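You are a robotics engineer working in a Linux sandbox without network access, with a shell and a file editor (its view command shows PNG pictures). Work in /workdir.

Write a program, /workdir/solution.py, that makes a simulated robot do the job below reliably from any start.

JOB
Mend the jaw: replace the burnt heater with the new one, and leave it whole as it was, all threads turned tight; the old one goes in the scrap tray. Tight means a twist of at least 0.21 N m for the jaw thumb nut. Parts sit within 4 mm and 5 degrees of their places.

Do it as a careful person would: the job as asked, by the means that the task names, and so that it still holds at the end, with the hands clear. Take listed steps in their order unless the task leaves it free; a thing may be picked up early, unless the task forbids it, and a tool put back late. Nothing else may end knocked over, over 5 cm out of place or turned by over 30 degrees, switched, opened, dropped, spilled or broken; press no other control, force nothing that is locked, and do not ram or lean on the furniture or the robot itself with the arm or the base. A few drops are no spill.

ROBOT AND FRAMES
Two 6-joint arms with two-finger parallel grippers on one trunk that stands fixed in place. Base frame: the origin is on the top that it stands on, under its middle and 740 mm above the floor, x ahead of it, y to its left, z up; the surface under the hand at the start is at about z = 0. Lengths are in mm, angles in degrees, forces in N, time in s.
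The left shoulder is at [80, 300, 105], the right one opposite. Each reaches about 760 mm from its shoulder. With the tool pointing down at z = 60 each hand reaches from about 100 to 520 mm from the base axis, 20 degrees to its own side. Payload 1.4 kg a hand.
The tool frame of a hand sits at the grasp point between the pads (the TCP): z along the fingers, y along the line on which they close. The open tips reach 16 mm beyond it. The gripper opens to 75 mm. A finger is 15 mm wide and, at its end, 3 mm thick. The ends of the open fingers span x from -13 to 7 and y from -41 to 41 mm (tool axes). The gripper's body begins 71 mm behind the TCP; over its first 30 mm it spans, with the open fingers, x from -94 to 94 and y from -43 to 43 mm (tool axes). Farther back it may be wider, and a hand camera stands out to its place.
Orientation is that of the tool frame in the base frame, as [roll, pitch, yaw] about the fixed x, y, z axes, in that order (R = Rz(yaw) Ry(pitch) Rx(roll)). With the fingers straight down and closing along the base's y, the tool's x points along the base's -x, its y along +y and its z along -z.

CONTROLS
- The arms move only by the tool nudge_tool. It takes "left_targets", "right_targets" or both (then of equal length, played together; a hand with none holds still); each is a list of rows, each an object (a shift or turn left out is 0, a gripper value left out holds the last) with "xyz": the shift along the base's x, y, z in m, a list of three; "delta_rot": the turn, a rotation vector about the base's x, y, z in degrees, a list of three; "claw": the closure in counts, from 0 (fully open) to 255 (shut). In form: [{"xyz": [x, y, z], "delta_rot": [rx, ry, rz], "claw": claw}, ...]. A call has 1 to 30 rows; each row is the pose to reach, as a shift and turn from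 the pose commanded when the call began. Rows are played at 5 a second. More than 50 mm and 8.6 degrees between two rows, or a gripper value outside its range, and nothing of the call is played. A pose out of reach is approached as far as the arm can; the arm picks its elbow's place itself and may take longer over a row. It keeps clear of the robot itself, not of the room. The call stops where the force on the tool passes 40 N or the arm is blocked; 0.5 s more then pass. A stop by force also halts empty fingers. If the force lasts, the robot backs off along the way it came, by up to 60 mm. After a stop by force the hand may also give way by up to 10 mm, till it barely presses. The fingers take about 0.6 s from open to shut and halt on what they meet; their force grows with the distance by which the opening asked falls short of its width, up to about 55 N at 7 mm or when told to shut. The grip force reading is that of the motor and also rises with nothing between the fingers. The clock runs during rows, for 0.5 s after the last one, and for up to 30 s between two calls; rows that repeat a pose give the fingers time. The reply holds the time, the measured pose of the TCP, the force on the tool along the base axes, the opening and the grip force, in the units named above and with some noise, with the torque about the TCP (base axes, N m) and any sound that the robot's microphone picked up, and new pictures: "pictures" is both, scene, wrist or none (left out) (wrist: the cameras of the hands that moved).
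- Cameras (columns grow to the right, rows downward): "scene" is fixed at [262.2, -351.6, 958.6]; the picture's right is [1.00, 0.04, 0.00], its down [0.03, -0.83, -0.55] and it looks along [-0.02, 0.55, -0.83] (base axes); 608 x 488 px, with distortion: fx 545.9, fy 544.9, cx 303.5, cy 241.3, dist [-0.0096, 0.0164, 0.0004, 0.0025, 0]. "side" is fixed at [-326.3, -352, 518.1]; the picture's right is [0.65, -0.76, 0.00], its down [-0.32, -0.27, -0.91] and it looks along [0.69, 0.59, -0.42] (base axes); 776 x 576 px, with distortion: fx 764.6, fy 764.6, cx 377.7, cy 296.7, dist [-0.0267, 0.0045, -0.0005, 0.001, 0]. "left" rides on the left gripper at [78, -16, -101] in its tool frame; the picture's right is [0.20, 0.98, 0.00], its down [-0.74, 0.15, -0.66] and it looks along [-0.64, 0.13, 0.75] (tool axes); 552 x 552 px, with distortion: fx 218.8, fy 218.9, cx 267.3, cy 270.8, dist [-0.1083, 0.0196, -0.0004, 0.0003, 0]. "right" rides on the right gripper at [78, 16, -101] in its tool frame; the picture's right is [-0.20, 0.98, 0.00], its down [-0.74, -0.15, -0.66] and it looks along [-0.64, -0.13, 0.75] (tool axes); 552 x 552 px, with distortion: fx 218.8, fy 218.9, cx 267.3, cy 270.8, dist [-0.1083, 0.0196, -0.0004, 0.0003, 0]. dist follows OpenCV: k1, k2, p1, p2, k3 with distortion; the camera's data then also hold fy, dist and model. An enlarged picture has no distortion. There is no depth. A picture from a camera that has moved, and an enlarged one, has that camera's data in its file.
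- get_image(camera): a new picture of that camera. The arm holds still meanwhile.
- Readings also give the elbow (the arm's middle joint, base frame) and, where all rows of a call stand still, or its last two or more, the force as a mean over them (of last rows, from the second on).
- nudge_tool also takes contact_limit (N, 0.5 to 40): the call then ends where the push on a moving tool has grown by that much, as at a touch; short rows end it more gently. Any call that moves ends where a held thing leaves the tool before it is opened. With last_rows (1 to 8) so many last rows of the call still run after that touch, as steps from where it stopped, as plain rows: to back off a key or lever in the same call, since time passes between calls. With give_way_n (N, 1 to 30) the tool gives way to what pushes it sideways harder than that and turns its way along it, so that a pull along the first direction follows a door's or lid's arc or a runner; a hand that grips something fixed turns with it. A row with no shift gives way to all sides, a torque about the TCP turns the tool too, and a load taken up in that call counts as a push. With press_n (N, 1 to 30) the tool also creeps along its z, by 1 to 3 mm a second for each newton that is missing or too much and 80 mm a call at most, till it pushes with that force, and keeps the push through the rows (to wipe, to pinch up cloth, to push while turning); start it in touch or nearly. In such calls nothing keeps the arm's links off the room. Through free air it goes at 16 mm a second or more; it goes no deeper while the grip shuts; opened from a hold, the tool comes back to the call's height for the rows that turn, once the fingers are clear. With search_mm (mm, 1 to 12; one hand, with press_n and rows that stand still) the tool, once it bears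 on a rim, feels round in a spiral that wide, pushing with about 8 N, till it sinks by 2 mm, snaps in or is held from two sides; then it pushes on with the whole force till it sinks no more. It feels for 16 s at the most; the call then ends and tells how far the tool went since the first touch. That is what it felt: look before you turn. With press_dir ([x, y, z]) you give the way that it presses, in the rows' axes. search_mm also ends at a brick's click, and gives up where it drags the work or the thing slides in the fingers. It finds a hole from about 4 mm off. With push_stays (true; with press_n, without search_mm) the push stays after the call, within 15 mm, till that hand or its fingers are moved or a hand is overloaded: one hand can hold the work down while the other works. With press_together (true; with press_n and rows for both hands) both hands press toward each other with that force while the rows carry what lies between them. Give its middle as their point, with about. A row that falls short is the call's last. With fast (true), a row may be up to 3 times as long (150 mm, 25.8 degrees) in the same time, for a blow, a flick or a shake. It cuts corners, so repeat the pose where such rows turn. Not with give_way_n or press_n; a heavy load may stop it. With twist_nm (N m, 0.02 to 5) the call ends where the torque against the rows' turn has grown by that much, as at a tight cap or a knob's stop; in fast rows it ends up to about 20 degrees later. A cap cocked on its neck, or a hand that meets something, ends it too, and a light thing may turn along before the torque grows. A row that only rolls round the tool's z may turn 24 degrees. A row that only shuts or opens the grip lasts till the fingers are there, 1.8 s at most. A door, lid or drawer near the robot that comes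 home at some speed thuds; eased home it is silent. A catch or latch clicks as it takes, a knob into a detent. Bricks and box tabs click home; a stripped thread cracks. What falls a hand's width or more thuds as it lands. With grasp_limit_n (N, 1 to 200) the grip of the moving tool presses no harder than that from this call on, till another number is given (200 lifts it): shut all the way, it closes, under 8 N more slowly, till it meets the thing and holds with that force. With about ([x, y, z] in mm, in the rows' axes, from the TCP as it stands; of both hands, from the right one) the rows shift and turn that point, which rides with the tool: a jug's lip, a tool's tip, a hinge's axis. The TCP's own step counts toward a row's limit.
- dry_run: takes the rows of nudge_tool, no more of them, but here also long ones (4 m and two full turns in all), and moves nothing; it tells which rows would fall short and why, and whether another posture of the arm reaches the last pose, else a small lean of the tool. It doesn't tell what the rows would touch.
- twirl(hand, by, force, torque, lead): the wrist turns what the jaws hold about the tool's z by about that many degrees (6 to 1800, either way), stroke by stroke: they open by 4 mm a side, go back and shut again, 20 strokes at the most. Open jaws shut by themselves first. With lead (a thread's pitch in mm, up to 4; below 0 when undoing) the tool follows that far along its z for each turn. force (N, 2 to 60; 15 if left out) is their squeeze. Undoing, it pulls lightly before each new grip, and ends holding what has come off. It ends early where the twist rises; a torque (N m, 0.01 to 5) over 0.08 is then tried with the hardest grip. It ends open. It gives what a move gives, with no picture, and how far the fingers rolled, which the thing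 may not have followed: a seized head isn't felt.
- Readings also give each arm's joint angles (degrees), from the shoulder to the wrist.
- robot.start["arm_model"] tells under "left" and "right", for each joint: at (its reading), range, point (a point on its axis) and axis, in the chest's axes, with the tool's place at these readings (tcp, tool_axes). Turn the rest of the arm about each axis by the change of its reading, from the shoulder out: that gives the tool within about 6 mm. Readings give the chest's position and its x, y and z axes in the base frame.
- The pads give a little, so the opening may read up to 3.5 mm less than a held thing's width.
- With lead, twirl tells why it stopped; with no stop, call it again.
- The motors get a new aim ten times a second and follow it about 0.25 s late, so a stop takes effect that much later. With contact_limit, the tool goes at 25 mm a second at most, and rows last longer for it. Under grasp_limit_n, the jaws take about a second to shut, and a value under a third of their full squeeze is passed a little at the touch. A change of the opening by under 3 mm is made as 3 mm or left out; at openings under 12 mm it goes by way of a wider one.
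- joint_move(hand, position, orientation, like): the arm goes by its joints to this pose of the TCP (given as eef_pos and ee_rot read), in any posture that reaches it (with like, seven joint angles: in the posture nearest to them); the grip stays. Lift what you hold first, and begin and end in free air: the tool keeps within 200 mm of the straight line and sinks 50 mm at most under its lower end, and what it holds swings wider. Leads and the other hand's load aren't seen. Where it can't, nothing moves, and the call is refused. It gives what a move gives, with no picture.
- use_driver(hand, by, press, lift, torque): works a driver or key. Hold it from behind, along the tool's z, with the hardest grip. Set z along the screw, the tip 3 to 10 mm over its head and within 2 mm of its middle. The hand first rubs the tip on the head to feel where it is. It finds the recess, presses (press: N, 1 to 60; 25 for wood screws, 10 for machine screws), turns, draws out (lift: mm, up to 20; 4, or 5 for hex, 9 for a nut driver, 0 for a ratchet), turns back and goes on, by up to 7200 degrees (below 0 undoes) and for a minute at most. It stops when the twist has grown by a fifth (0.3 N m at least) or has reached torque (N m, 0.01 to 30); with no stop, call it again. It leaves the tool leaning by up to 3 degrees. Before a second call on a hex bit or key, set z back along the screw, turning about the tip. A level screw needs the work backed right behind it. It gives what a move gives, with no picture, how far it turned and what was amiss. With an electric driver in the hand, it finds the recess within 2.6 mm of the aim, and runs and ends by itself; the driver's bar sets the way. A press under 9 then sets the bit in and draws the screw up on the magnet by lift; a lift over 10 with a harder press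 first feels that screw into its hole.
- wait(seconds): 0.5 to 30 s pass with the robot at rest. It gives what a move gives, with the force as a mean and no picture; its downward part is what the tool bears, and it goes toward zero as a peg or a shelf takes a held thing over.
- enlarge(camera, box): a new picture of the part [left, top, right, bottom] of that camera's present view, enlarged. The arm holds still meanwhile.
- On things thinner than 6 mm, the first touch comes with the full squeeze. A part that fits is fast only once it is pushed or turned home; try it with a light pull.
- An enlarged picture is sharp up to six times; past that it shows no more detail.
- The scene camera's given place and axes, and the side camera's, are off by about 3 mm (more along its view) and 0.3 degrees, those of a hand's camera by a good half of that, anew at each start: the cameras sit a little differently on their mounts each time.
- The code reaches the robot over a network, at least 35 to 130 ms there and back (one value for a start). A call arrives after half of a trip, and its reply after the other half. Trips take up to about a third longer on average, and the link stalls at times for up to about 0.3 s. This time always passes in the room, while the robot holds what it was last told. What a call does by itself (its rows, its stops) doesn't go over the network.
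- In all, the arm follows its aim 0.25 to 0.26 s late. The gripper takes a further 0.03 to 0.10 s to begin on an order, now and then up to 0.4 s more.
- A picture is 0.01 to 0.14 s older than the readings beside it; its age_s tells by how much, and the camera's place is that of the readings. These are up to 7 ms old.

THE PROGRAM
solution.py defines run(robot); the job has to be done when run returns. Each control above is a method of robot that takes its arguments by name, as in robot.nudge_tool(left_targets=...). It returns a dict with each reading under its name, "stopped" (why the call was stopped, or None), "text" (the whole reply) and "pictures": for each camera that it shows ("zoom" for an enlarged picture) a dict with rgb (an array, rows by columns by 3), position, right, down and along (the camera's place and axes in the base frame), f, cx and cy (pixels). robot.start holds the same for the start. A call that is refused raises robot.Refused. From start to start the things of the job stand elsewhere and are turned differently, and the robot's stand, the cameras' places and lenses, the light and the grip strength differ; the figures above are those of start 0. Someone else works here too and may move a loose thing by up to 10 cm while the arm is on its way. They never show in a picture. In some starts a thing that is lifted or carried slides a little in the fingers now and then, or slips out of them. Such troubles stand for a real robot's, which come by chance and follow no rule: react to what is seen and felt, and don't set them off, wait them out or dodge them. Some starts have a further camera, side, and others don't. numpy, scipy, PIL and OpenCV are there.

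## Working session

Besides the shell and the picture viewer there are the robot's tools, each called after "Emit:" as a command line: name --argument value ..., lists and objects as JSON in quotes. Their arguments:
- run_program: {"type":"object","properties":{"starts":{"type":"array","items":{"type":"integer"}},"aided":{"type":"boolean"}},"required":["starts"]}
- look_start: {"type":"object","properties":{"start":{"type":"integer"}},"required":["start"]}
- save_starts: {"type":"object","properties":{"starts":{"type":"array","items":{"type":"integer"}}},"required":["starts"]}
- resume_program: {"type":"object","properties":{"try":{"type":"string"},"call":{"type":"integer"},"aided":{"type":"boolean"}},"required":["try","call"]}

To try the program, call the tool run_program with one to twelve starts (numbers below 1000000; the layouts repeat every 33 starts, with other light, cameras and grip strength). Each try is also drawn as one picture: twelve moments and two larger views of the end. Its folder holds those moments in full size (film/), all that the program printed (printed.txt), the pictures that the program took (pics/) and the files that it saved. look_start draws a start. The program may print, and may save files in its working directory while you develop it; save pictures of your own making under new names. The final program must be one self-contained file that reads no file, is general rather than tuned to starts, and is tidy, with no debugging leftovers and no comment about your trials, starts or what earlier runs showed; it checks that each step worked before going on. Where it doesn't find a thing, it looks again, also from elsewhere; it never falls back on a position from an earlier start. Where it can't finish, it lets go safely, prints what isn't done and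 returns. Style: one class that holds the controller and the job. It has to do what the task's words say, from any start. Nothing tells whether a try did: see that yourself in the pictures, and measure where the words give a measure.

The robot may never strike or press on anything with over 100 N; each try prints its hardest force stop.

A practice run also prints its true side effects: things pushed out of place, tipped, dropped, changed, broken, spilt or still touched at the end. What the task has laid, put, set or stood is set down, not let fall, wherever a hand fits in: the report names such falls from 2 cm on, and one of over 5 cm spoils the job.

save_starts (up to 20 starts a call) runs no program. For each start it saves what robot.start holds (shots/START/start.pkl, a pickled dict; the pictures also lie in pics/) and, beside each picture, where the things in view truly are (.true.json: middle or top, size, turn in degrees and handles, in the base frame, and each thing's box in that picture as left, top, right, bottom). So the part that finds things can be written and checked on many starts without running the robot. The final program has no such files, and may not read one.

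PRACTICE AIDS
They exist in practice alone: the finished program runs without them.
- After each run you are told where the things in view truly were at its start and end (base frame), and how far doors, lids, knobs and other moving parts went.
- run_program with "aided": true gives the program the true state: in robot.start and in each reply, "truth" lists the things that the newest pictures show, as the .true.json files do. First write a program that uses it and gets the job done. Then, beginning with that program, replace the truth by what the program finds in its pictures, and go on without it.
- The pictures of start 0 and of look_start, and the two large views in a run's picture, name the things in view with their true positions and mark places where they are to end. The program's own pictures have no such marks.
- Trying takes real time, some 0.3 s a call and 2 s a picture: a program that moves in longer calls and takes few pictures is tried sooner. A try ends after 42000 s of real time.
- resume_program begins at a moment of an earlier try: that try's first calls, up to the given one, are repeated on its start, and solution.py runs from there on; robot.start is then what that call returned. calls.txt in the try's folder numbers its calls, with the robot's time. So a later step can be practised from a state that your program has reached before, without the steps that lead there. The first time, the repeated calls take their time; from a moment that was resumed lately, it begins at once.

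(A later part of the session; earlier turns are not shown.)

```bash
cd /workdir && cat src/5_*.py && sed -n 1,330p src/6_job.py
```

```text
# ------------------------------------------------------------------------------------------------ the arm

# How far off the readings may be: the joints' zeros, their sag, the place and heading of the arm's foot,
# the seat of the hand, and last the play that changes from one pose to the next.
ERROR_SPREAD = np.r_[[2] * 6, [1.5] * 4, 7, 7, 3, 0.5, [0.6] * 3, [0.25] * 3, [0.6] * 3, [0.2] * 3]


def arm_of(start, hand):
    model, chest = start['arm_model'][hand], framed(start['chest position'], start['chest axes'])
    used = np.flatnonzero(np.linalg.norm(model['axis'], axis=1) > 0.5)
    at, limits, axes, points = (np.array(model[key], float)[used] for key in ('at', 'range', 'axis', 'point'))
    limits[2, 0] = max(limits[2, 0], 28)  # the elbow is never stretched out
    return SimpleNamespace(used=used, at=at, limits=limits, axes=axes @ chest[:3, :3].T, points=apply(chest, points),
                           tool=chest @ framed(model['tcp'], model['tool_axes']))


def reading_of(readings, hand):
    turn = Rotation.from_euler('xyz', readings[f'{hand}_ee_rot'], degrees=True)
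    return pose(readings[f'{hand}_eef_pos'], turn.as_rotvec(degrees=True))


def forward(arm, angles):
    """The tool's pose at these joint angles, and its shift and turn for a degree of each joint."""
    T, axes, points = np.eye(4), [], []
    for axis, point, angle in zip(arm.axes, arm.points, angles - arm.at):
        axes.append(T[:3, :3] @ axis)
        points.append(apply(T, point))
        T = T @ pose(point, axis * angle) @ pose(-point)
    T = T @ arm.tool
    return T, np.vstack([np.radians(np.cross(axes, T[:3, 3] - points)).T, np.transpose(axes)])


def outward(arm, T):
    """The bearing of a pose from the arm's foot."""
    return bearing(T[:3, 3] - arm.points[0])


def heading(arm, T):
    """Which way the hand faces, counted on from straight outward so that the wrist can follow."""
    return outward(arm, T) + wrap(bearing(T[:, 1]) - 90 - outward(arm, T))


def inverse(arm, target):
    """The joint angles for this pose, and how many degrees they keep from their limits (below zero: out of reach)."""
    angles = arm.at.copy()
    swing = outward(arm, target) - outward(arm, arm.tool)
    angles[0] += swing * arm.axes[0, 2]
    angles[5] += (heading(arm, target) - heading(arm, arm.tool) - swing) * arm.axes[5, 2]
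    for _ in range(12):
        T, slopes = forward(arm, angles)
        miss = gap(T, target)
        if norm(miss) < 0.3:
            return angles, float(np.minimum(angles - arm.limits[:, 0], arm.limits[:, 1] - angles).min())
        step = np.linalg.solve(slopes.T @ slopes + 1e-3 * np.eye(6), slopes.T @ miss)
        angles = angles + step * min(1, 30 / np.abs(step).max())
    return angles, -90.0


def error_terms(arm, angles):
    """How each of the unknown errors shifts and turns the true hand away from its reading."""
    T, slopes = forward(arm, angles)
    weight_at = T[:3, :3] @ (-44, 0, -130)
    load = -np.degrees(slopes[2] + np.radians(np.cross(slopes[3:].T, weight_at))[:, 2]) / 300
    swivel = np.r_[np.radians(np.cross(UP, T[:3, 3] - arm.tool[:3, 3])), UP]
    return np.column_stack([slopes, (slopes * load)[:, 1:5], np.eye(6)[:, :3], swivel,
                            np.kron(np.eye(2), T[:3, :3]), np.eye(6)])


def between(arm, start, end, mm, degrees):
    """Poses on the way from start to end, at most so far apart, with the wrist rolling the way that it can."""
    roll = (heading(arm, end) - heading(arm, start)) * UP
    rest = gap(stepped(start, np.r_[0, 0, 0, roll]), end)
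    count = math.ceil(max(norm(rest[:3]) / mm, (norm(roll) + norm(rest[3:])) / degrees, 1e-6))
    return [stepped(stepped(start, np.r_[0, 0, 0, roll] * k / count), rest * k / count) for k in range(1, count + 1)]


# ------------------------------------------------------------------------------------------------ the job

HANDS = ('left', 'right')
STROKE = 210  # how far the wrist turns a nut in one grip
LOOSE = 7  # how high over its seat a nut stands on the tip of its stud
TIGHT = 0.3  # the twist in N m that counts as tight, with room for the wrist's own friction


def grasps(points, yaws, leans):
    """Poses of the hand in a part's axes, each with a cost for leaning and for being off the first point and yaw."""
    return [((math.dist(point, points[0]) + abs(lean)) / 8 + (yaw != yaws[0]) / 2, hand_pose(point, yaw, lean))
            for point, yaw, lean in itertools.product(points, yaws, leans)]


# How a loose part is handled: its width, the opening of the fingers, their squeeze, how far it may shift and turn
# between them, the grasps to choose from, and the costs of the yaws at which it is set down in front of the jaw.
Grip = namedtuple('Grip', 'width opening squeeze play grasps yaws')
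NUT_GRIP = Grip(27.4, 42, 55, (12, 12, 12, 2, 2, 0.01),
                grasps([(0, 0, 21)], range(0, 360, 30), (0, 36, -36, 72, -72, 108, -108, 144, -144)), {0: 0})
HEATER_GRIP = Grip(12.2, 28, 50, (12, 0.3, 0.03, 0.01, 0.3, 0.2),
                   grasps(lattice((-1, *range(-41, 65, 15)), (0,), 0), (0, 180), (0, 10, 20, 30, -20)),
                   {0: 0, 70: 7, -70: 7, 180: 15})
BAR_GRIP = Grip(13.5, 34, 50, (12, 0.3, 3, 0.1, 2, 0.2), grasps([(0, 0, 22.5)], (180, 0), (0, 10, 20, 30, -20)),
                {90: 0, -90: 0, 0: 8, 180: 8})
GRIPS = {'bar': BAR_GRIP, 'burnt heater': HEATER_GRIP, 'new heater': HEATER_GRIP, **dict.fromkeys(STUDS, NUT_GRIP)}


class JawMender:
    """Controls the arm and does the job. A step that has to be begun anew raises InterruptedError."""

    def __init__(self, robot):
        self.robot, self.readings = robot, robot.start
        self.lenses = {name: picture_of(data, camera_of(data)) for name, data in robot.start['pictures'].items()}
        self.mounts = {hand: inv(reading_of(robot.start, hand)) @ self.lenses[hand].pose for hand in HANDS}
        self.hand = self.arm = self.reading = None
        self.eye = np.eye(4)
        self.errors, self.doubt = np.zeros(len(ERROR_SPREAD)), np.diag(ERROR_SPREAD ** 2)
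        self.places = {}
        self.held = self.in_hand = None

    # ---------------------------------------------------------------- where the hand is

    def note(self, readings):
        self.readings, self.reading = readings, reading_of(readings, self.hand)

    def opening(self):
        return self.readings[f'{self.hand}_gripper_width']

    def terms(self):
        return error_terms(self.arm, np.array(self.readings[f'{self.hand}_joint angles'])[self.arm.used])

    def tool(self):
        """The true pose of the hand, as far as it is known."""
        return stepped(self.reading, self.terms() @ self.errors)

    def aim(self, target):
        """The reading at which the hand truly is at the target, and the joints' margin there."""
        reading = stepped(target, -self.terms() @ self.errors)
        angles, margin = inverse(self.arm, reading)
        return stepped(target, -error_terms(self.arm, angles) @ self.errors), margin

    def doubt_at(self, T):
        """By about how many mm the hand's place may be misjudged at this pose."""
        terms = error_terms(self.arm, inverse(self.arm, T)[0])[:3, :-6]
        return math.sqrt(np.trace(terms @ self.doubt[:-6, :-6] @ terms.T))

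    def place_of(self, name):
        return self.tool() @ self.in_hand if name == self.held else self.places[name]

    def things(self, *but):
        """All that stands about, as one shape."""
        return union(TRUNK, *(placed(KINDS[name].shape, T) for name, T in self.places.items() if name not in but))

    def body(self):
        """The hand with what it holds, in the tool's axes."""
        load = placed(KINDS[self.held].shape, self.in_hand) if self.held else NOTHING
        return union(hand_shape(self.opening()), CAMERA, load)

    # ---------------------------------------------------------------- moving

    def send(self, steps, claw=None, **options):
        """Plays shifts and turns counted from the present pose; tells whether the call was stopped."""
        rows = [{'xyz': list(step[:3] / 1000), 'delta_rot': list(step[3:])} for step in steps]
        if claw is not None:
            rows[0]['claw'] = round(255 * (1 - claw / 75))
        self.note(self.robot.nudge_tool(**{f'{self.hand}_targets': rows}, **options))
        if self.held and claw is None and self.opening() < GRIPS[self.held].width - 6:
            name, last, self.held = self.held, self.place_of(self.held), None
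            seat = self.seat_near(name, last, 7)
            self.places[name] = levelled(last, KINDS[name].ways[0][2, 3]) if seat is None else seat
            raise InterruptedError(f'the {name} slipped from the fingers')
        return bool(self.readings['stopped'])

    def follow(self, waypoints, mm=30, **options):
        """Moves through true poses in rows of so many mm; tells whether the arm was stopped on the way."""
        waypoints = [self.tool(), *waypoints]
        path = [T for ends in zip(waypoints, waypoints[1:]) for T in between(self.arm, *ends, mm, 7.5)]
        for first in range(0, len(path), 30):
            now = self.reading
            if self.send([gap(now, self.aim(T)[0]) for T in path[first:first + 30]], **options):
                return True
        return False

    def settle(self, target, within=0.9):
        """Moves straight to a pose nearby and takes out what the soft joints leave over."""
        for _ in range(3):
            if norm(gap(self.tool(), target)) < within:
                break
            if self.follow([target], mm=12):
                raise InterruptedError('the hand met something')

    def leant(self, T):
        """This pose, with the fingers leaning outward by as much as the wrist needs to get there."""
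        axis = pose(turn=outward(self.arm, T) * UP)[:3, 1]
        poses = (stepped(T, np.r_[0, 0, 0, -lean * axis]) for lean in range(0, 46, 3))
        return next((U for U in poses if self.aim(U)[1] > 1), T)

    def clear_height(self, T, body, things):
        """How high the hand has to be over this pose for it and its load to have room."""
        room = (8 if self.held else 13) + min(1.5 * self.doubt_at(T), 20)
        for _ in range(16):
            shape = placed(body, self.leant(T))
            missing = room - min(clearance(shape, things, room), shape.edges[:, 2].min())
            if missing < 1:
                break
            T = raised(T, min(missing + 1, 10))
        return T[2, 3]

    def travel(self, target):
        """Goes to a pose, clear of the things. A load is carried slowly, and no higher than it has to be."""
        start, body, things = self.tool(), self.body(), self.things('leaflet')
        level = (min if self.held else max)(start[2, 3], target[2, 3])
        way = [start, *between(self.arm, start, target, 12 if self.held else 25, 12)]
        heights = [self.clear_height(raised(T, level - T[2, 3]), body, things) for T in way]
        heights[0], heights[-1] = max(heights[0], start[2, 3]), max(heights[-1], target[2, 3])
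        way = [self.leant(raised(T, height - T[2, 3])) for T, height in zip(way, maximum_filter1d(heights, 3))]
        if self.follow([*way, target], 8 if self.held else 30):
            raise InterruptedError('the arm was stopped on its way')
        self.settle(target, within=2)

    def rise(self, by):
        self.follow([self.leant(backed(self.tool(), by))], mm=6)

    def lower(self, target, beyond):
        """Feels its way down to a pose and so much beyond it; tells how far above the pose it came to rest."""
        limit = 6
        for _ in range(3):
            stopped = self.follow([raised(target, -beyond)], mm=2, contact_limit=limit)
            short = self.tool()[2, 3] - target[2, 3]
            if short < (2.5 if stopped else 1.5) or (stopped and limit > 6):
                break
            limit = 10 if stopped else limit
        return short

    def roll(self, by, rise=0, rate=22, **options):
        """Turns the hand about the upright through its fingers; tells whether it was stopped."""
        start, axis = self.tool(), -self.reading[:3, 2]
        origin = self.aim(start)[0]
        for count in range(math.ceil(abs(by) / rate), 31):
            steps = np.outer(np.arange(count + 1) / count, (0, 0, rise, 0, 0, by))
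            shifts = np.array([gap(origin, self.aim(stepped(start, step))[0])[:3] for step in steps])
            if np.linalg.norm(np.diff(shifts, axis=0), axis=1).max() < 1.9:  # more, and a row is not a pure roll
                break
        return self.send(np.c_[shifts, np.outer(steps[:, 5], axis)][1:], **options)

    def open(self, width):
        if self.held:
            self.places[self.held], self.held = self.place_of(self.held), None
        self.send([np.zeros(6)], claw=width)

    def shut(self, name, squeeze=None):
        """Shuts the fingers on a part and checks by their opening that they have it."""
        grip = GRIPS[name]
        self.send([np.zeros(6)], claw=0, grasp_limit_n=squeeze or grip.squeeze)
        if abs(self.opening() - grip.width) > 3:
            raise InterruptedError(f'the fingers missed the {name}')
        self.held, self.in_hand = name, centred(inv(self.tool()) @ self.places.pop(name))

    # ---------------------------------------------------------------- looking

    def shoot(self, camera, part=None):
        if camera == self.hand:
            self.note(self.robot.wait(seconds=0.5))
        reply = self.robot.enlarge(camera=camera, box=part) if part else self.robot.get_image(camera=camera)
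        data = reply['pictures']['zoom' if part else camera]
        return picture_of(data, self.tool() @ self.eye @ self.mounts[camera] if camera == self.hand else camera_of(data))

    def zoom(self, camera, shape, T, slack):
        """An enlarged picture of a shape, or None where it would be out of view."""
        lens = self.lenses[camera]
        if camera == self.hand:
            lens.pose = self.tool() @ self.eye @ self.mounts[camera]
        part = zoom_box(lens, shape, T, slack)
        return part and self.shoot(camera, part)

    def in_the_way(self, *but):
        """All that may hide the named things from a camera."""
        if not self.hand:
            return self.things(*but)
        load = placed(KINDS[self.held].shape, self.in_hand) if self.held not in (None, *but) else NOTHING
        return union(self.things(*but), placed(union(hand_shape(self.opening()), load), self.tool()))

    def calibrate_eye(self):
        """Measures where the hand's camera truly sits, from where it sees the open fingers."""
        fingers = hand_shape(self.opening())
        picture = self.zoom(self.hand, edges_of(fingers), self.tool(), 6)
        fit = fit_shape(picture, fingers, self.tool(), 7, (5, 5, 5, 0.2, 0.2, 0.2))
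        if fit.support > 0.6:
            self.eye = inv(fit.pose) @ self.tool() @ self.eye
        return fit.support > 0.6

    def take_fix(self, slack=6, parts=('bar',)):
        """Learns from a picture of the jaw where the hand truly is; tells whether the jaw was made out."""
        jaw = self.places['jaw']
        parts = [name for name in parts if self.is_home(name)]
        landmark = union(JAW.shape, *(placed(KINDS[name].shape, inv(jaw) @ self.places[name]) for name in parts))
        picture = self.zoom(self.hand, landmark, jaw, slack + 4)
        if not picture:
            return False
        spread = np.r_[[slack] * 3, [1 + slack / 6] * 3]
        fit = fit_shape(picture, landmark, jaw, slack, spread, self.in_the_way('jaw', *parts))
        if fit.support < 0.5 or fit.length < 200:
            return False
        tool, terms = self.tool(), self.terms()
        lever = np.kron(np.eye(2), jaw[:3, :3])
        lever[:3, 3:] = np.radians(np.cross(jaw[:3, :3].T, tool[:3, 3] - apply(jaw, middle_of(landmark)))).T
        noise = lever @ np.linalg.inv(fit.firm) @ lever.T + np.diag([0.1] * 3 + [0.04] * 3) ** 2
        seen = gap(tool, jaw @ inv(fit.pose) @ tool) + self.errors[-6:]
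        self.errors[-6:] = self.doubt[-6:] = self.doubt[:, -6:] = 0
        self.doubt[-6:, -6:] = np.diag(ERROR_SPREAD[-6:] ** 2)
        gain = self.doubt @ terms.T @ np.linalg.inv(terms @ self.doubt @ terms.T + noise)
        self.errors += gain @ seen
        self.doubt -= gain @ terms @ self.doubt
        return True

    def measure(self, name, slack=5):
        """Measures a thing near the place where it is thought to be; tells whether it is there."""
        kind, place, others = KINDS[name], self.place_of(name), self.in_the_way(name)
        picture = self.zoom(self.hand, kind.shape, place, slack + 3)
        if not picture:
            return False
        if name == self.held:
            frame, spread = place, np.minimum(GRIPS[name].play, slack)
        else:
            tilt = 2 if kind is NUT else 0.2 + slant(place[:3, 2]) / 6
            depth = slack / 2 if place[2, 3] > 35 else (self.doubt_at(place) + tilt) / 2
            frame, spread = levelled(place, place[2, 3]), np.array([slack, slack, depth, tilt, tilt, 5])
            if kind.shape is HEATER:  # it is round, and too thin for its depth to be seen
                spread[2:4] = 0.02
        fit = fit_lying(picture, kind.shape, frame, [inv(frame) @ place], slack, spread, others)
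        if not convincing(picture, kind, fit, others, 0.15):
            return False
        if name == self.held:
            self.in_hand = inv(self.tool()) @ fit.pose
        else:
            self.places[name] = fit.pose
        return True

    def sightings(self, name, kind, camera, middle, reach):
        """Poses of a thing, in whichever way it lies, that a camera shows round middle, each with how sure it is."""
        others, centre = self.in_the_way(name), middle_of(kind.shape)
        twins = [apply(T, centre) for other, T in self.places.items() if other != name and KINDS[other] is kind]
        doubt = self.doubt_at(self.tool()) if camera == self.hand else 0
        for score, place in scan(self.shoot(camera), kind, self.things(name), middle, reach):
            picture = score > 0.25 and self.zoom(camera, placed(kind.shape, kind.ways[0]), place, 30)
            if picture:
                tilt = 0.4 + doubt / 8 + min(slant(place[:3, 2]), 6)
                spread = 22, 22, 1 + doubt / 2 + place[2, 3] / 8, tilt, tilt, 12
                fit = fit_lying(picture, kind.shape, place, kind.ways, 22, spread, others)
                alone = all(math.dist(twin, apply(fit.pose, centre)) > 22 for twin in twins)
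                if alone and fit.support > kind.faint + 0.07 and convincing(picture, kind, fit, others, 0.4):
                    yield fit.support - kind.faint + score / 3, fit.pose

    def find(self, name, kind, middle, reach, lookouts):
        """Looks for a thing with the fixed cameras and from one look-out after another; tells whether it was seen."""
        fixed = [camera for camera in self.lenses if camera not in HANDS]
        for lookout in lookouts:
            if lookout is not None:
                self.travel(self.leant(lookout))
                if 'jaw' in self.places:
                    self.take_fix(12, parts=())
            found = []
            for sighting in itertools.chain(*(self.sightings(name, kind, camera, middle, reach)
                                              for camera in (fixed if lookout is None else [self.hand, *fixed]))):
                found.append(sighting)
                if sighting[0] > 0.45:
                    break
            if found:
                self.places[name] = max(found, key=itemgetter(0))[1]
                return True
        return False

    def lookouts(self, spots):
        """Poses for the hand's camera over these places, given in the jaw's axes, each with a turn of the hand."""
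        points = [(apply(self.places['jaw'], (x, y, 150)), yaw) for x, y, yaw in spots]
        return [hand_pose(point, bearing(point - self.arm.points[0]) + yaw) for point, yaw in points]

    def find_big(self, name, kind):
        spots = ((0, 0), (-120, 25), (120, -25), (-220, 60), (220, -60), (0, 90), (0, -90))
        if not self.find(name, kind, (300, 0), 520, [None, *self.lookouts((x, -90, yaw) for x, yaw in spots)]):
            raise RuntimeError(f'the {name} was not found')
        self.places[name] = levelled(self.places[name])

    def seek(self, name, tries):
        """Finds a loose part again round the place where it was last known; each try begins at another look-out."""
        last = self.places[name]
        if tries % 3 and self.is_seated(name) and self.measure(name, 8):
            return
        x, y, _ = apply(inv(self.places['jaw']), last[:3, 3])
        spots = np.roll([(0, -20, 0), (0, -20, 70), (0, -20, -70), (-110, -60, 30), (110, -60, -30)], -(tries // 3), 0)
        lookouts = self.lookouts((x + dx, np.clip(y + dy, -150, -20), yaw) for dx, dy, yaw in spots)
        if not self.find(name, KINDS[name], last[:3, 3], 320, lookouts):
            raise RuntimeError(f'the {name} is lost')
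        if name == 'bar' and self.places[name][:3, 0] @ last[:3, 0] < 0:  # it looks the same from both ends
            self.places[name] = self.places[name] @ pose(turn=180 * UP)

    # ---------------------------------------------------------------- picking up and putting down

    def home(self, name):
        """The pose of a part in the whole jaw."""
        return self.places['jaw'] @ pose((*STUDS[name], NUT_Z) if name in STUDS
                                         else BAR_Z * UP if name == 'bar' else GROOVE_Z * UP)

    def is_home(self, name, mm=3, degrees=3):
        if name not in self.places:
            return False
        home, place = self.home(name), self.places[name]
        axis = 2 if name in STUDS else 0
        return norm(gap(home, place)[:3]) < mm and slant(home[:3, axis], place[:3, axis]) < degrees
```

```bash
cd /workdir && sed -n 331,700p src/6_job.py
```

```text
    def seat_near(self, name, T, mm):
        """The seat of a part in the jaw or on the rest, if this pose is right over it; else None."""
        seats = self.home(name), self.places['rest'] @ ON_REST
        return next((seat for seat in seats if norm((seat - T)[:2, 3]) < mm), None)

    def is_seated(self, name):
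        place = self.place_of(name)
        seat = self.seat_near(name, place, 3 if name in STUDS else 8)
        return name != self.held and seat is not None and -4 < (place - seat)[2, 3] < 11 and slant(place[:3, 2]) < 12

    def awkwardness(self, name, T):
        """How tight it is for the arm and the open hand at this pose and a little above it; inf if it can't be done."""
        margin = min(self.aim(T)[1], self.aim(raised(T, 30))[1]) if slant(-T[:3, 2]) < 43 else 0
        if margin < 2:
            return math.inf
        room = clearance(placed(union(hand_shape(GRIPS[name].opening), CAMERA), T), self.things(name), 15)
        return math.inf if room < 0 else max(0, 15 - margin) / 2 + (15 - room) / 2 + 20 * abs(T[2, 1])

    def choose_goal(self, name, grasp, goals):
        """The cost and the pose of the goal that suits the arm best with a part in this grasp."""
        start = heading(self.arm, self.place_of(name) @ grasp)
        return cheapest(goals, lambda goal: self.awkwardness(name, goal @ grasp)
                        + abs(heading(self.arm, goal @ grasp) - start) / 60)

    def choose_grasp(self, name, goals):
        """The grasp, in the part's axes, that suits its present place and, if possible, one of the goals."""
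        def cost_of(grasp):
            cost = self.awkwardness(name, self.places[name] @ grasp)
            return cost + (min(self.choose_goal(name, grasp, goals)[0], 50) if goals and cost < math.inf else 0)

        grasp = cheapest(GRIPS[name].grasps, cost_of)[1]
        if grasp is None:
            raise InterruptedError(f'the {name} lies where the hand cannot take it')
        return grasp

    def best_of(self, goals):
        """The goal to which the held part is brought."""
        goal = self.choose_goal(self.held, inv(self.in_hand), goals)[1]
        if goal is None:
            raise InterruptedError(f'the {self.held} cannot be put down in this grasp')
        return goal

    def near_jaw(self, T, mm=90):
        return norm((T - self.places['jaw'])[:2, 3]) < mm

    def pick(self, name, goals=()):
        """Takes a part up, in a grasp that suits its goals."""
        grasp = self.choose_grasp(name, goals)
        self.open(GRIPS[name].opening)
        self.travel(self.leant(backed(self.places[name] @ grasp, 40)))
        seated = self.is_seated(name)
        for slack, height in ((15, 18), (4, 12)):
            if self.near_jaw(self.tool()):
                self.take_fix()
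            elif seated and self.measure('rest', slack + 8):
                self.places[name] = self.places['rest'] @ ON_REST
            if not self.measure(name, slack):
                raise InterruptedError(f'the {name} is not where it was')
            target = self.places[name] @ grasp
            self.settle(backed(target, height), within=1.2)
        if KINDS[name].shape is HEATER and not seated:  # its height has to be felt
            self.places[name] = raised(self.places[name], self.lower(raised(target, -2), 12))
            self.rise(2)
        elif self.lower(target, 0) > 4:
            raise InterruptedError(f'the fingers met something above the {name}')
        self.shut(name)
        self.rise(16)

    def hold_over(self, goal, height, within):
        """Brings the held part over its goal, by what the camera sees of both."""
        for _ in range(4):
            self.settle(raised(goal, height) @ inv(self.in_hand), within * 0.7)
            if self.near_jaw(self.tool()):
                self.take_fix()
            if not self.measure(self.held):
                self.measure(self.held, 12)
            if norm(gap(self.place_of(self.held), raised(goal, height))[[0, 1, 5]]) < within:
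                break

    def carry_over(self, goal, height):
        """Carries the held part over its goal. The bar crosses the jaw's edge lengthwise, so it cannot tip over it."""
        jaw, tool = self.places['jaw'], self.tool()
        if self.held == 'bar' and self.near_jaw(tool, 45) != self.near_jaw(goal, 45):
            turn = wrap(bearing(jaw[:, 1]) - bearing(tool[:, 1]) + 90)
            self.travel(stepped(tool, np.r_[jaw[:3, 3] + 114 * UP - tool[:3, 3], 0, 0, turn]))
        self.travel(self.leant(raised(goal, height) @ inv(self.in_hand)))
        self.hold_over(goal, height, 3)

    def insert(self, goal, height):
        """Lowers the held part into a close fit from so high above it, and checks by touch that it got there."""
        self.carry_over(goal, height + 12)
        for _ in range(2):
            self.hold_over(goal, height, 1.2)
            if self.lower(goal @ inv(self.in_hand), 4) < 3.5:
                return
            self.rise(6)
        raise InterruptedError(f'the {self.held} did not go down')

    def let_go(self):
        """Opens the fingers, takes them off the part and looks where it lies."""
        name = self.held
        self.open(GRIPS[name].opening)
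        self.rise(30)
        if self.near_jaw(self.tool()):
            self.take_fix(parts=())
        if not self.measure(name, 8):
            raise InterruptedError(f'the {name} is not where it was put')

    def set_down(self, goal, height):
        """Lowers the held part from so high above its goal till it is borne, and lets go."""
        self.carry_over(goal, height)
        if self.lower(goal @ inv(self.in_hand), 15) > 15:
            self.rise(height)
            raise InterruptedError(f'the {self.held} did not go down')
        self.let_go()

    def free_places(self, name):
        """Other poses on the table in front of the jaw in which a part has room, each with its cost."""
        kind, jaw, here = KINDS[name], self.places['jaw'], self.place_of(name)
        things = union(self.things(name), placed(kind.shape, levelled(here)))
        if name in STUDS and self.is_home('bar'):
            things = union(things, placed(BAR.shape, jaw @ pose((0, -140, 0), 90 * UP)))
        places = []
        for yaw, cost in GRIPS[name].yaws.items():
            found = []
            for x, y in itertools.product(range(-240, 241, 30), range(-90, -200, -25)):
                place = jaw @ pose((x, y, 0), yaw * UP) @ kind.ways[0]
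                room = clearance(placed(kind.shape, place), things, 35)
                if room > 22 and norm((place[:3, 3] - self.arm.points[0])[:2]) > 150:
                    found.append((cost + norm((place - here)[:2, 3]) / 25 + (35 - room) / 10, place))
            places += sorted(found, key=itemgetter(0))[:30 // len(GRIPS[name].yaws)]
        return places

    def park(self, name):
        """Sets a part down on the table. A nut that cannot be stood up at once is laid so that it can be next time."""
        goals = self.free_places(name)
        if name != self.held:
            self.pick(name, () if name in STUDS else goals)
        if name in STUDS:
            ways = [(0, pose(turn=yaw * UP)) for yaw in range(0, 360, 30)] + [
                (abs(tilt) / 3, pose(turn=yaw * UP) @ grounded(NUT_SHAPE, (0, tilt, 0)))
                for tilt in (ON_SIDE, -ON_SIDE, TOPPLING, -TOPPLING) for yaw in (-90, 90)]
            goals = [(cost + more, pose(place[:3, 3], outward(self.arm, place) * UP) @ way)
                     for cost, place in goals for more, way in ways]
        self.set_down(self.best_of(goals), 20)

    def fetch(self, name, goals=()):
        """Takes a part up squarely; one that lies askew is first set down on the table."""
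        for _ in range(4):
            level = slant(self.places[name][:3, 2]) < 8
            self.pick(name, goals if level else ())
            if level and (name not in STUDS or slant(-self.in_hand[:3, 2]) < 8):
                return
            self.park(name)
        raise InterruptedError(f'the {name} cannot be taken squarely')

    def facing(self, goal, yaw):
        """The goal of a held nut, turned about its axis so that the hand faces so far from straight outward."""
        now = heading(self.arm, self.tool()) - bearing(self.place_of(self.held)[:, 0])
        return pose(goal[:3, 3], (outward(self.arm, goal) + yaw - now) * UP)

    # ---------------------------------------------------------------- the threads

    def nut_height(self, name):
        return (self.place_of(name) - self.home(name))[2, 3]

    def over_nut(self, name, yaw):
        """The hand's pose on a nut that is on its stud, facing so far from straight outward."""
        home = self.home(name)
        return hand_pose(home[:3, 3] + (self.nut_height(name) + 19) * UP, outward(self.arm, home) + yaw)

    def straddle(self, name, yaw):
        """Puts the open fingers round a nut on its stud; tells how high over its seat the nut stands."""
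        self.open(GRIPS[name].opening)
        if norm(gap(self.tool(), self.over_nut(name, yaw))[:3]) > 8:
            self.travel(self.leant(raised(self.over_nut(name, yaw), 32)))
            self.take_fix(10)
            self.settle(raised(self.over_nut(name, yaw), 20), within=1.5)
        else:
            if self.doubt_at(self.tool()) > 0.6:
                self.take_fix()
            self.roll(heading(self.arm, self.over_nut(name, yaw)) - heading(self.arm, self.tool()))
        self.settle(self.over_nut(name, yaw), within=1.8)
        self.take_fix()
        if not self.measure(name) or not self.is_seated(name):
            raise InterruptedError(f'the {name} is not on its stud')
        self.places[name] = raised(self.home(name), self.nut_height(name))
        return self.nut_height(name)

    def unscrew(self, name):
        """Turns a nut until a light pull lifts it off its stud; ends holding it."""
        for _ in range(25):
            height = self.straddle(name, -STROKE / 2)
            self.shut(name, None if height > 1 else 200)
            self.roll(STROKE, rise=PITCH * STROKE / 360)
            if height > LOOSE - 2:
                before = self.tool()
                self.follow([raised(before, 9)], mm=1.5, contact_limit=9)
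                if self.measure(name, 8) and self.nut_height(name) > height + 5:
                    return
                self.follow([before])
        raise RuntimeError(f'the {name} does not come off')

    def tighten(self, name):
        """Turns a nut that is nearly down until the pads slip on it; tells whether that took a twist to spare."""
        self.shut(name)
        self.roll(30 - STROKE, rise=-0.7, rate=9, twist_nm=0.2)
        twists = []
        for _ in range(6):
            self.roll(-4)
            twists.append(self.readings[f'{self.hand}_torque'][2])
            if len(twists) > 1 and not 0.12 < np.mean(twists[-2:]) < 0.55:
                break
        print(f'{name}: twist {np.mean(twists[-4:]):.2f} N m')
        return np.mean(twists[-4:]) > TIGHT

    # ---------------------------------------------------------------- the steps

    def use(self, hand):
        self.hand, self.arm = hand, arm_of(self.robot.start, hand)
        self.note(self.robot.wait(seconds=0.5))

    def survey(self):
        """Finds the jaw, takes the arm nearest to it, and finds the new heater and the tray."""
        for hand in HANDS:
            self.use(hand)
            start = self.tool()
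            around = [hand_pose(start[:3, 3] + 110 * UP, yaw, 20) for yaw in (0, -50, 50)]
            found = self.find('jaw', CLOSED_JAW, (300, 0), 520, [None, *around])
            if norm(gap(self.tool(), start)) > 5:
                self.travel(start)
            if found:
                break
        else:
            raise RuntimeError('the jaw was not found')
        self.places['jaw'] = jaw = levelled(self.places['jaw'])
        self.places.update({name: self.home(name) for name in ('bar', 'burnt heater', *STUDS)}, leaflet=jaw)
        self.use(min(HANDS, key=lambda hand: norm(arm_of(self.robot.start, hand).points[0] - jaw[:3, 3])))
        calibrated = self.calibrate_eye()
        for lookout in self.lookouts(((0, -15, 0), (-40, -50, 30), (40, -50, -30))):
            self.travel(self.leant(raised(lookout, -20)))
            calibrated = calibrated or self.calibrate_eye()
            if calibrated and self.take_fix(30, parts=('bar', 'burnt heater', *STUDS)):
                break
        else:
            raise RuntimeError('the jaw cannot be made out from the hand')
        self.find_big('rest', FULL_REST)
        self.places['new heater'] = self.places['rest'] @ ON_REST
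        self.find_big('tray', TRAY)

    def take_off(self, name):
        """Takes a nut or the bar off the jaw and sets it down in front of it."""
        if name in STUDS and self.is_seated(name):
            self.unscrew(name)
        part, jaw = placed(KINDS[name].shape, self.place_of(name)), placed(CLOSED_JAW.shape, self.places['jaw'])
        if name == self.held or clearance(part, jaw) < 8:
            self.park(name)

    def in_tray(self, name):
        ends = apply(inv(self.places['tray']) @ self.places[name], [(-55, 0, 0), (105, 0, 0)])
        return (np.abs(ends) < (106, 56, 28)).all()

    def tray_places(self):
        return [(0, self.places['tray'] @ pose(turn=yaw * UP) @ pose((-25, 0, 11.5))) for yaw in (0, 180)]

    def scrap(self, name):
        if self.in_tray(name):
            return
        self.fetch(name, self.tray_places())
        self.travel(self.leant(raised(self.best_of(self.tray_places()), 50) @ inv(self.in_hand)))
        if not self.measure('tray', 25):
            self.find_big('tray', TRAY)
        self.set_down(self.best_of(self.tray_places()), 42)
        self.measure('tray', 8)
        if not self.in_tray(name):
            raise InterruptedError(f'the {name} does not lie in the tray')

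    def lay_in(self, name):
        """Lays the heater in the groove a little short of its end, and slides it home."""
        home = self.home(name)
        self.fetch(name, [(0, home)])
        self.insert(self.best_of([(0, home)]) @ pose((4.5, 0, 0)), 12)
        self.follow([pose(home[:3, :3] @ (-9, 0, 0.7)) @ self.tool()], mm=1.5, contact_limit=8)
        self.in_hand = inv(self.tool()) @ home
        self.let_go()
        if not self.is_home(name, mm=2.5):
            raise InterruptedError(f'the {name} does not lie in its groove')

    def close(self, name):
        """Lowers the bar over its studs onto the heater."""
        self.fetch(name, [(0, self.home(name))])
        self.insert(self.best_of([(0, self.home(name))]), 27)
        self.let_go()
        if not self.is_home(name, mm=2.5):
            raise InterruptedError(f'the {name} does not sit on the jaw')

    def screw_on(self, name):
        """Starts a nut on its stud under a light push, runs it down with a light grip and tightens it."""
        if not self.is_seated(name):
            self.fetch(name)
            self.insert(self.facing(raised(self.home(name), LOOSE), STROKE / 2), 7)
            self.roll(-STROKE, rise=-3)
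        heights = []
        for _ in range(25):
            heights.append(self.straddle(name, STROKE / 2))
            stalled = len(heights) > 4 and heights[-1] > heights[-5] - 1
            if heights[-1] < (2.5 if stalled else 1):
                if self.tighten(name):
                    return
            elif stalled:
                self.unscrew(name)
                raise InterruptedError(f'the {name} does not run down its thread')
            else:
                self.shut(name, 20)
                self.roll(-STROKE, rise=-1.5)
        raise RuntimeError(f'the {name} does not get tight')

    def recover(self, name, tries):
        """After a mishap, sets the part down if it is still held, or else gets clear and finds it again."""
        if self.held:
            self.park(name)
        else:
            self.open(GRIPS[name].opening)
            self.rise(25)
            self.seek(name, tries)

    def persist(self, step, name):
        """Does a step with a part, and begins it anew after each mishap."""
        for tries in range(10):
            try:
                if tries:
                    self.recover(name, tries)
                return step(name)
            except (InterruptedError, self.robot.Refused) as mishap:
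                print(mishap)
        raise RuntimeError(f'too many mishaps with the {name}')

    def withdraw(self):
        self.open(GRIPS['first nut'].opening)
        self.rise(45)
        self.travel(self.leant(self.lookouts([(0, -60, 0)])[0]))
        self.take_fix(parts=())
        for name in ('bar', *STUDS):
            if not self.measure(name) or not self.is_home(name, mm=4, degrees=6):
                raise RuntimeError(f'the {name} is not in its place')

    def mend(self):
        self.survey()
        for name in (*STUDS, 'bar'):
            self.persist(self.take_off, name)
        self.persist(self.scrap, 'burnt heater')
        self.persist(self.lay_in, 'new heater')
        self.persist(self.close, 'bar')
        for name in STUDS:
            self.persist(self.screw_on, name)
        self.withdraw()


def run(robot):
    JawMender(robot).mend()
```

```bash
cd /workdir && cat dev/harness.py dev/s_all.py dev/s_drop.py dev/s_loop.py dev/brief.sh dev/ed.py dev/fits.py dev/lib.py; cat dev/e7.py | head -50
```

```text
# ================================================================ development harness (not in the final program)
import base64, pickle, time, traceback, zlib
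np.set_printoptions(precision=2, suppress=True, linewidth=250)
FITS = []
_fit_shape = fit_shape
def fit_shape(picture, shape, guess, slack, spread, others=NOTHING):
    fit = _fit_shape(picture, shape, guess, slack, spread, others)
    p = {k: v for k, v in vars(picture).items() if k not in ('rgb', 'tones')}
    FITS.append(dict(jpg=cv2.imencode('.jpg', picture.rgb, [1, 93])[1], p=p, shape=(shape.edges.astype(np.float32), shape.solids), guess=guess, slack=slack, spread=spread, others=[(a.astype(np.float32), b, c) for a, b, c in others.solids], fit=tuple(fit), tag=DEV.tag))
    DEV.last = f'[fit {len(FITS)-1} sup {fit.support:.2f} len {fit.length:.0f} d {gap(guess, fit.pose)}]'
    return fit
_convincing = convincing
def convincing(picture, kind, fit, others, share):
    points = apply(fit.pose, kind.shape.edges[::4, :3])
    shows = inside(picture, project(picture, points)) & ~hidden_by(others, points, picture.pose[:3, 3])
    v = _convincing(picture, kind, fit, others, share)
    DEV.last += f' like {likeness(picture, kind.patches, fit.pose, others):.2f} shows {shows.mean():.2f}'
    if share > 0.3: log('     cand', v, f'fit {len(FITS)-1} sup {fit.support:.2f} len {fit.length:.0f} like {likeness(picture, kind.patches, fit.pose, others):.2f} shows {shows.mean():.2f}', DEV.job.tell(fit.pose, kind))
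    return v
_scan = scan
def scan(picture, kind, *a, **k):
    t = time.time()
    for score, place in _scan(picture, kind, *a, **k):
        log(f'    scan {score:.2f}', DEV.job.tell(place @ kind.ways[0], kind), f'fit# {len(FITS)} {time.time()-t:.1f}s'); yield score, place
DEV = SimpleNamespace(tag='', last='', calls=CALLS0, lines=[], pics=0, countdown=None, drop=lambda job: False, truth=None, rng=np.random.default_rng(0))
def log(*a):
    DEV.lines.append(' '.join(str(x) for x in a))
class Proxy:
    def __init__(s, robot): s._r = robot; s.start = robot.start; s.Refused = robot.Refused
    def __getattr__(s, name):
        def call(**k):
            if name == 'nudge_tool' and DEV.countdown is not None:
                key = DEV.job.hand + '_targets'; rows = k[key]
                if DEV.countdown < len(rows):
                    rows = rows[:DEV.countdown + 2]; rows[DEV.countdown]['claw'] = round(255 * (1 - (DEV.job.opening() + 12) / 75)); DEV.countdown = None
                    s._r.nudge_tool(**{key: rows}); s._r.wait(seconds=1); DEV.calls += 2
                    k = {key: [{'claw': 255}]}
                else: DEV.countdown -= len(rows)
            r = getattr(s._r, name)(**k); DEV.calls += 1; DEV.pics += name in ('enlarge', 'get_image')
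            if name == 'get_image':
                log('   picture', k['camera'], DEV.calls)
                if r.get('truth') and 'jaw' in DEV.job.places:
                    things = r['truth']['things'] if isinstance(r['truth'], dict) else r['truth']
                    try: log('    TRUTH', *[f"{t['name'][-9:]} {apply(inv(DEV.job.places['jaw']), t['centre']).round()} y{wrap(t['yaw'] - bearing(DEV.job.places['jaw'][:, 0])):.0f} t{t['tilt']};" for t in things if 'centre' in t and t['name'] != 'leaflet'])
                    except Exception: log('    TRUTH', str(things)[:600])
            return r
        return call
class Dev(JawMender):
    def J(s, T):
        U = inv(s.places['jaw']) @ T if 'jaw' in s.places else T
        return U
    def tell(s, T, kind):
        U = s.J(T); return f"J{apply(U, middle_of(kind.shape)).round()} yaw {bearing(U[:,0]):.0f} slant {slant(U[:3,2]):.0f}"
    def follow(s, waypoints, mm=30, **o):
        if s.held and mm == 8 and norm(gap(s.tool(), waypoints[-1])[[0, 1, 5]]) > 50 and DEV.drop(s):
            w = [s.tool(), *waypoints]; n = sum(len(between(s.arm, *ends, mm, 7.5)) for ends in zip(w, w[1:]))
            DEV.countdown = int(DEV.rng.integers(0, n - 1)); log('INJECT', s.held, DEV.countdown, 'of', n)
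        if mm in (8, 30) and len(waypoints) > 2: log('    way z', np.array([T[2, 3] for T in waypoints]).round().astype(int))
        return super().follow(waypoints, mm, **o)
    def where(s):
        U = s.J(s.tool()); r = s.readings; h = s.hand
        return f"#{DEV.calls} t{r['clock']} J{U[:3,3]} z{U[:2,2]*57.3} yaw {bearing(U[:,1])-90:.1f} F{r[h+'_force']} Tz {r[h+'_torque'][2]} w{s.opening()} g{r[h+'_grasp_force']}"
    def send(s, steps, claw=None, **o):
        try: return super().send(steps, claw, **o)
        finally:
            note = [l for l in s.readings['text'].split('\n') if not l.startswith(('left_', 'right_', 'chest', 'clock')) and 'joints allow' not in l]
            log('   ', len(steps), 'rows', steps[-1], '' if claw is None else f'claw {claw}', o or '', '->', s.where(), *[n[:200] for n in note])
    def take_fix(s, *a, **k):
        before = s.tool(); DEV.tag = 'fix'; DEV.last = ''; ok = super().take_fix(*a, **k)
        log('  fix', ok, DEV.last, 'change', gap(before, s.tool())); return ok
    def measure(s, name, *a, **k):
        DEV.tag = name; DEV.last = ''; ok = super().measure(name, *a, **k)
        log('  measure', name, ok, DEV.last, 'J', gap(np.eye(4), s.J(s.place_of(name))), f'in hand {s.in_hand[:3,3]}' if s.held == name else ''); return ok
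def traced(name):
    def method(s, *a, **k):
        t0 = time.time(); log(' >', name, *[x for x in a if isinstance(x, (str, int, float))]); DEV.last = ''; DEV.tag = name
        out = getattr(JawMender, name)(s, *a, **k)
        if name == 'calibrate_eye': log(' <', name, DEV.last, gap(np.eye(4), s.eye))
        if name == 'find' and out: log(' < found', s.tell(s.places[a[0]], a[1]))
        if name == 'best_of': log(' < goal', s.tell(out, KINDS[s.held]))
        if name == 'choose_grasp': log(' < grasp', gap(np.eye(4), out), 'lean', slant(-out[:3, 2]), f'{time.time()-t0:.1f}s')
        if name == 'lower': log(' < short', round(out, 2))
        return out
    method.__name__ = name; setattr(Dev, name, method)
for _n in TRACED: hasattr(JawMender, _n) and traced(_n)
_print = print
def print(*a):
    log("PRINT", *a); _print(*a)
def run(robot):
    job = Dev(Proxy(robot)) if STATE is None else Dev.__new__(Dev)
    if STATE is not None:
        vars(job).update(pickle.loads(zlib.decompress(base64.b64decode(STATE)))); job.robot = Proxy(robot); job.readings = job.robot.wait(seconds=0.5); job.reading = reading_of(job.readings, job.hand)
    DEV.job = job
    def checkpoint(k):
        state = {a: b for a, b in vars(job).items() if a not in ('robot', 'readings') and not callable(b)}
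        state['lenses'] = {c: SimpleNamespace(**{a: b for a, b in vars(l).items() if a not in ('rgb', 'tones')}) for c, l in job.lenses.items()}
        pickle.dump((DEV.calls, state), open(f'ckpt_{k}.pkl', 'wb'))
    t0 = time.time()
    try:
        script(job, checkpoint)
    except BaseException:
        log(traceback.format_exc()); print(traceback.format_exc()[-400:])
    finally:
        open('trace.txt', 'w').write('\n'.join(DEV.lines)); pickle.dump(FITS, open('fits.pkl', 'wb'))
        print('calls', DEV.calls, 'pics', DEV.pics, 'clock', job.readings['clock'], 'real', round(time.time() - t0))
def script(job, checkpoint):
    k = [0]
    def wrap(name):
        inner = getattr(job, name)
        def call(*a):
            if DEV.depth: return inner(*a)
            n = k[0]; k[0] += 1
            if FIRST <= n <= LAST:
                log('==', n, name, *[getattr(x, '__name__', x) for x in a]); DEV.depth = 1
                try: out = inner(*a)
                finally: DEV.depth = 0
                checkpoint(n + 1); return out
        setattr(job, name, call)
    DEV.depth = 0
    for name in ('survey', 'persist', 'withdraw'): wrap(name)
    job.mend()
    print('all done')
def script(job, checkpoint):
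    DEV.rng = np.random.default_rng(zlib.crc32(str(job.robot.start['left_force']).encode()) + 1)
    k = [0]; fresh = [True]
    def drop(job):
        now, fresh[0] = fresh[0], False
        return now
    DEV.drop = drop
    def wrap(name):
        inner = getattr(job, name)
        def call(*a):
            n = k[0]; k[0] += 1
            if FIRST <= n <= LAST:
                log('==', n, name, *[getattr(x, '__name__', x) for x in a]); fresh[0] = True
                try: inner(*a)
                except RuntimeError as e:
                    print('FAILED step', n, e); DEV.countdown = None
                    if n in (0, 3): raise
                    job.open(42); job.rise(30)
                checkpoint(n + 1)
        setattr(job, name, call)
    for name in ('survey', 'persist', 'withdraw'): wrap(name)
    job.mend()
    print('all done')
def script(job, checkpoint):
    """Repeats single carries with a drop injected in each."""
    DEV.rng = np.random.default_rng(zlib.crc32(str(job.robot.start['left_force']).encode()) + 2)
    fresh = [0]
    def drop(job):
        fresh[0] -= 1
        return fresh[0] == 0
    DEV.drop = drop
    n = [0]
    def step(f, name, nth=0):
        n[0] += 1; log('==', n[0], f.__name__, name); fresh[0] = nth; DEV.countdown = None
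        job.persist(f, name); checkpoint(n[0] + 1)
    job.survey()
    step(job.take_off, 'first nut'); step(job.take_off, 'second nut')
    for k in range(7):
        step(job.take_off, 'bar', 1 + (k % 3 > 0))
        step(job.close, 'bar', 1 + (k % 3 == 2))
    print('all done')
#!/bin/bash
# brief.sh RUN STEP [maxlines] [full]
f=$(ls -d /workdir/runs/$1*|head -1)/trace.txt
awk -v s="$2" '/^== /{on=($2==s)} on' $f | { if [ -z "$4" ]; then awk '/INJECT/{go=1} go' | grep -v "rows \[\|^ > travel\|^ > hold_over\|^ > lower\|  fix True\|^ > choose\|^ > best"; else cat; fi; } | cut -c1-${W:-210} | head -${3:-60}
def sub(path, old, new, count=1):
    p='/workdir/src/'+path; s=open(p).read()
    assert s.count(old)>=1, ('missing', old[:70])
    assert count!=1 or s.count(old)==1, ('ambiguous', old[:70])
    open(p,'w').write(s.replace(old,new))
def cut(path, start, end, new):
    p='/workdir/src/'+path; s=open(p).read(); a=s.index(start); b=s.index(end,a+1) if end else len(s)
    open(p,'w').write(s[:a]+new+s[b:])
"""fits.py RUN idx,idx,... [cols w]: overlays of logged fits"""
from lib import *
def load_fits(run): return pickle.load(open(glob.glob(f'/workdir/runs/{run}*/fits.pkl')[0],'rb'))
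def unpack(f):
    rgb=cv2.imdecode(f['jpg'],1); p=SimpleNamespace(rgb=rgb,tones=tones_of(rgb),**f['p'])
    return p,Shape(f['shape'][0].astype(float),f['shape'][1]),Shape(NOTHING.edges,[(a.astype(float),b,c) for a,b,c in f['others']])
if __name__=='__main__':
    F=load_fits(sys.argv[1]); ims=[];labs=[]
    for i in map(int,sys.argv[2].split(',')):
        f=F[i]; p,s,o=unpack(f); im=overlay(p,s,f['fit'][0],o,sc=2); px=outline(p,s,f['fit'][0],o)[1]; lo,hi=(np.maximum(px.min(0)-60,0).astype(int)*2,(px.max(0)+60).astype(int)*2) if len(px) else ((0,0),(9999,9999)); im=im[lo[1]:hi[1],lo[0]:hi[0]]; ims.append(im); labs.append(f"{i} {f['tag']} {f['fit'][1]:.2f}")
    mont(ims,int(sys.argv[3]) if len(sys.argv)>3 else 3,int(sys.argv[4]) if len(sys.argv)>4 else 450,'/workdir/view/m1.png',labs)
import sys,pickle,json,glob,os,time
sys.path.insert(0,'/workdir/tools')
from mont import mont
for f in sorted(glob.glob('/workdir/src/[1-9]_*.py')): exec(compile(open(f).read(),f,'exec'))
np.set_printoptions(precision=2,suppress=True,linewidth=200)
def load_pic(png):
    d=json.load(open(png[:-4]+'.json')); d['rgb']=cv2.imread(png)[:,:,::-1].copy(); return picture_of(d,camera_of(d))
def overlay(p,shape,T,others=NOTHING,sc=1,im=None,col=(255,0,255)):
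    if im is None: im=cv2.resize(p.rgb[:,:,::-1],None,fx=sc,fy=sc,interpolation=cv2.INTER_CUBIC)
    for u in outline(p,shape,T,others)[1]: cv2.circle(im,tuple(((u+0.5)*sc-0.5).round().astype(int)),2 if sc==2 else 1 if sc>2 else 0,col,-1)
    return im
def truth(s):
    T={}
    for f in glob.glob(f'/workdir/shots/{s}/pics/*.true.json'):
        for t in json.load(open(f))['things']:
            if 'centre' in t: T[t['name']]=pose((*t['centre'][:2],0),(0,0,t['yaw']))
    return T
STARTS=[s for s in sorted(map(int,os.listdir('/workdir/shots'))) if os.path.exists(f'/workdir/shots/{s}/start.pkl')]
def start_of(s): return pickle.load(open(f'/workdir/shots/{s}/start.pkl','rb'))
from ed import *
J='6_job.py'
cut(J,"    def roll(","    def open(",'''    def roll(self, by, rise=0, rate=22, **options):
        """Turns the hand about the upright through its fingers; tells whether it was stopped."""
        start, axis = self.tool(), -self.reading[:3, 2]
        origin = self.aim(start)[0]
        for count in range(math.ceil(abs(by) / rate), 31):
            steps = np.outer(np.arange(count + 1) / count, (0, 0, rise, 0, 0, by))
            shifts = np.array([gap(origin, self.aim(stepped(start, step))[0])[:3] for step in steps])
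            if np.linalg.norm(np.diff(shifts, axis=0), axis=1).max() < 1.9:  # more, and a row is not a pure roll
                break
        return self.send(np.c_[shifts, np.outer(steps[:, 5], axis)][1:], **options)

''')
sub(J,"self.follow([pose(home[:3, 0] * -6.5) @ self.tool()], mm=1.5, contact_limit=7)","self.follow([pose(home[:3, :3] @ (-9, 0, 0.7)) @ self.tool()], mm=1.5, contact_limit=8)")
sub(J,"        if not self.is_home(name):\n            raise InterruptedError(f'the {name} does not lie in its groove')","        if not self.is_home(name, mm=2.5):\n            raise InterruptedError(f'the {name} does not lie in its groove')")
sub(J,"""        while len(twists) < 6 and max(twists, default=0) < 0.55:
            self.roll(-4)
            twists.append(self.readings[f'{self.hand}_torque'][2])
        print(""","""        for _ in range(6):
            self.roll(-4)
            twists.append(self.readings[f'{self.hand}_torque'][2])
            if len(twists) > 1 and not 0.12 < np.mean(twists[-2:]) < 0.55:
                break
        print(""")
cut(J,"    def steps(",None,'''    def mend(self):
        self.survey()
        for name in (*STUDS, 'bar'):
            self.persist(self.take_off, name)
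        self.persist(self.scrap, 'burnt heater')
        self.persist(self.lay_in, 'new heater')
        self.persist(self.close, 'bar')
        for name in STUDS:
            self.persist(self.screw_on, name)
        self.withdraw()


def run(robot):
    JawMender(robot).mend()
''')
T='3_things.py'
sub(T,"HEATER = union(rod((0, 0), 6.05, 0, (-55.5, 77.4)), rod((0, 0), 9.4, 0, (77.4, 97.5)), rod((0, 0), 2.2, 0, (97.5, 107)))","HEATER = union(rod((0, 0), 6.05, 0, (-56.3, 76.6)), rod((0, 0), 9.4, 0, (76.6, 96.7)), rod((0, 0), 2.2, 0, (96.7, 106)))")
sub(T,"pose((-8.7, 1.5, 25))","pose((-8, 1.5, 25))")
```

```bash
cd /workdir && for s in 2 4 5; do echo "=== $s"; cat runs/025_start$s/printed.txt | cut -c1-150 | tail -22; grep -n "^== " runs/025_start$s/trace.txt | tail -3; done
```

```text
=== 2
the bar lies where the hand cannot take it
the bar lies where the hand cannot take it
the bar lies where the hand cannot take it
the bar lies where the hand cannot take it
the bar lies where the hand cannot take it
the bar lies where the hand cannot take it
the bar lies where the hand cannot take it
the bar lies where the hand cannot take it
the bar lies where the hand cannot take it
the bar lies where the hand cannot take it
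^^^^^
  File "solution.py", line 1493, in script
    step(job.close, 'bar', 1 + (k % 3 == 2))
    ~~~~^^^^^^^^^^^^^^^^^^^^^^^^^^^^^^^^^^^^
  File "solution.py", line 1488, in step
    job.persist(f, name); checkpoint(n[0] + 1)
    ~~~~~~~~~~~^^^^^^^^^
  File "solution.py", line 1339, in persist
    raise RuntimeError(f'too many mishaps with the {name}')
RuntimeError: too many mishaps with the bar

calls 587 pics 263 clock 697.8 real 1004
149:== 2 take_off second nut
263:== 3 take_off bar
369:== 4 close bar
=== 4
the bar slipped from the fingers
the bar lies where the hand cannot take it
the bar lies where the hand cannot take it
the bar lies where the hand cannot take it
the fingers missed the bar
the bar is not where it was
the bar lies where the hand cannot take it
the bar lies where the hand cannot take it
the bar lies where the hand cannot take it
the bar lies where the hand cannot take it
^^^^^
  File "solution.py", line 1493, in script
    step(job.close, 'bar', 1 + (k % 3 == 2))
    ~~~~^^^^^^^^^^^^^^^^^^^^^^^^^^^^^^^^^^^^
  File "solution.py", line 1488, in step
    job.persist(f, name); checkpoint(n[0] + 1)
    ~~~~~~~~~~~^^^^^^^^^
  File "solution.py", line 1339, in persist
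    raise RuntimeError(f'too many mishaps with the {name}')
RuntimeError: too many mishaps with the bar

calls 1222 pics 494 clock 1456.0 real 1868
751:== 8 close bar
1020:== 9 take_off bar
1129:== 10 close bar
=== 5
the bar lies where the hand cannot take it
the bar lies where the hand cannot take it
the bar lies where the hand cannot take it
the bar lies where the hand cannot take it
the bar lies where the hand cannot take it
the bar lies where the hand cannot take it
the bar lies where the hand cannot take it
the bar lies where the hand cannot take it
the bar lies where the hand cannot take it
the bar lies where the hand cannot take it
^^^^^
  File "solution.py", line 1493, in script
    step(job.close, 'bar', 1 + (k % 3 == 2))
    ~~~~^^^^^^^^^^^^^^^^^^^^^^^^^^^^^^^^^^^^
  File "solution.py", line 1488, in step
    job.persist(f, name); checkpoint(n[0] + 1)
    ~~~~~~~~~~~^^^^^^^^^
  File "solution.py", line 1339, in persist
    raise RuntimeError(f'too many mishaps with the {name}')
RuntimeError: too many mishaps with the bar

calls 633 pics 302 clock 777.6 real 1124
157:== 2 take_off second nut
273:== 3 take_off bar
355:== 4 close bar
```

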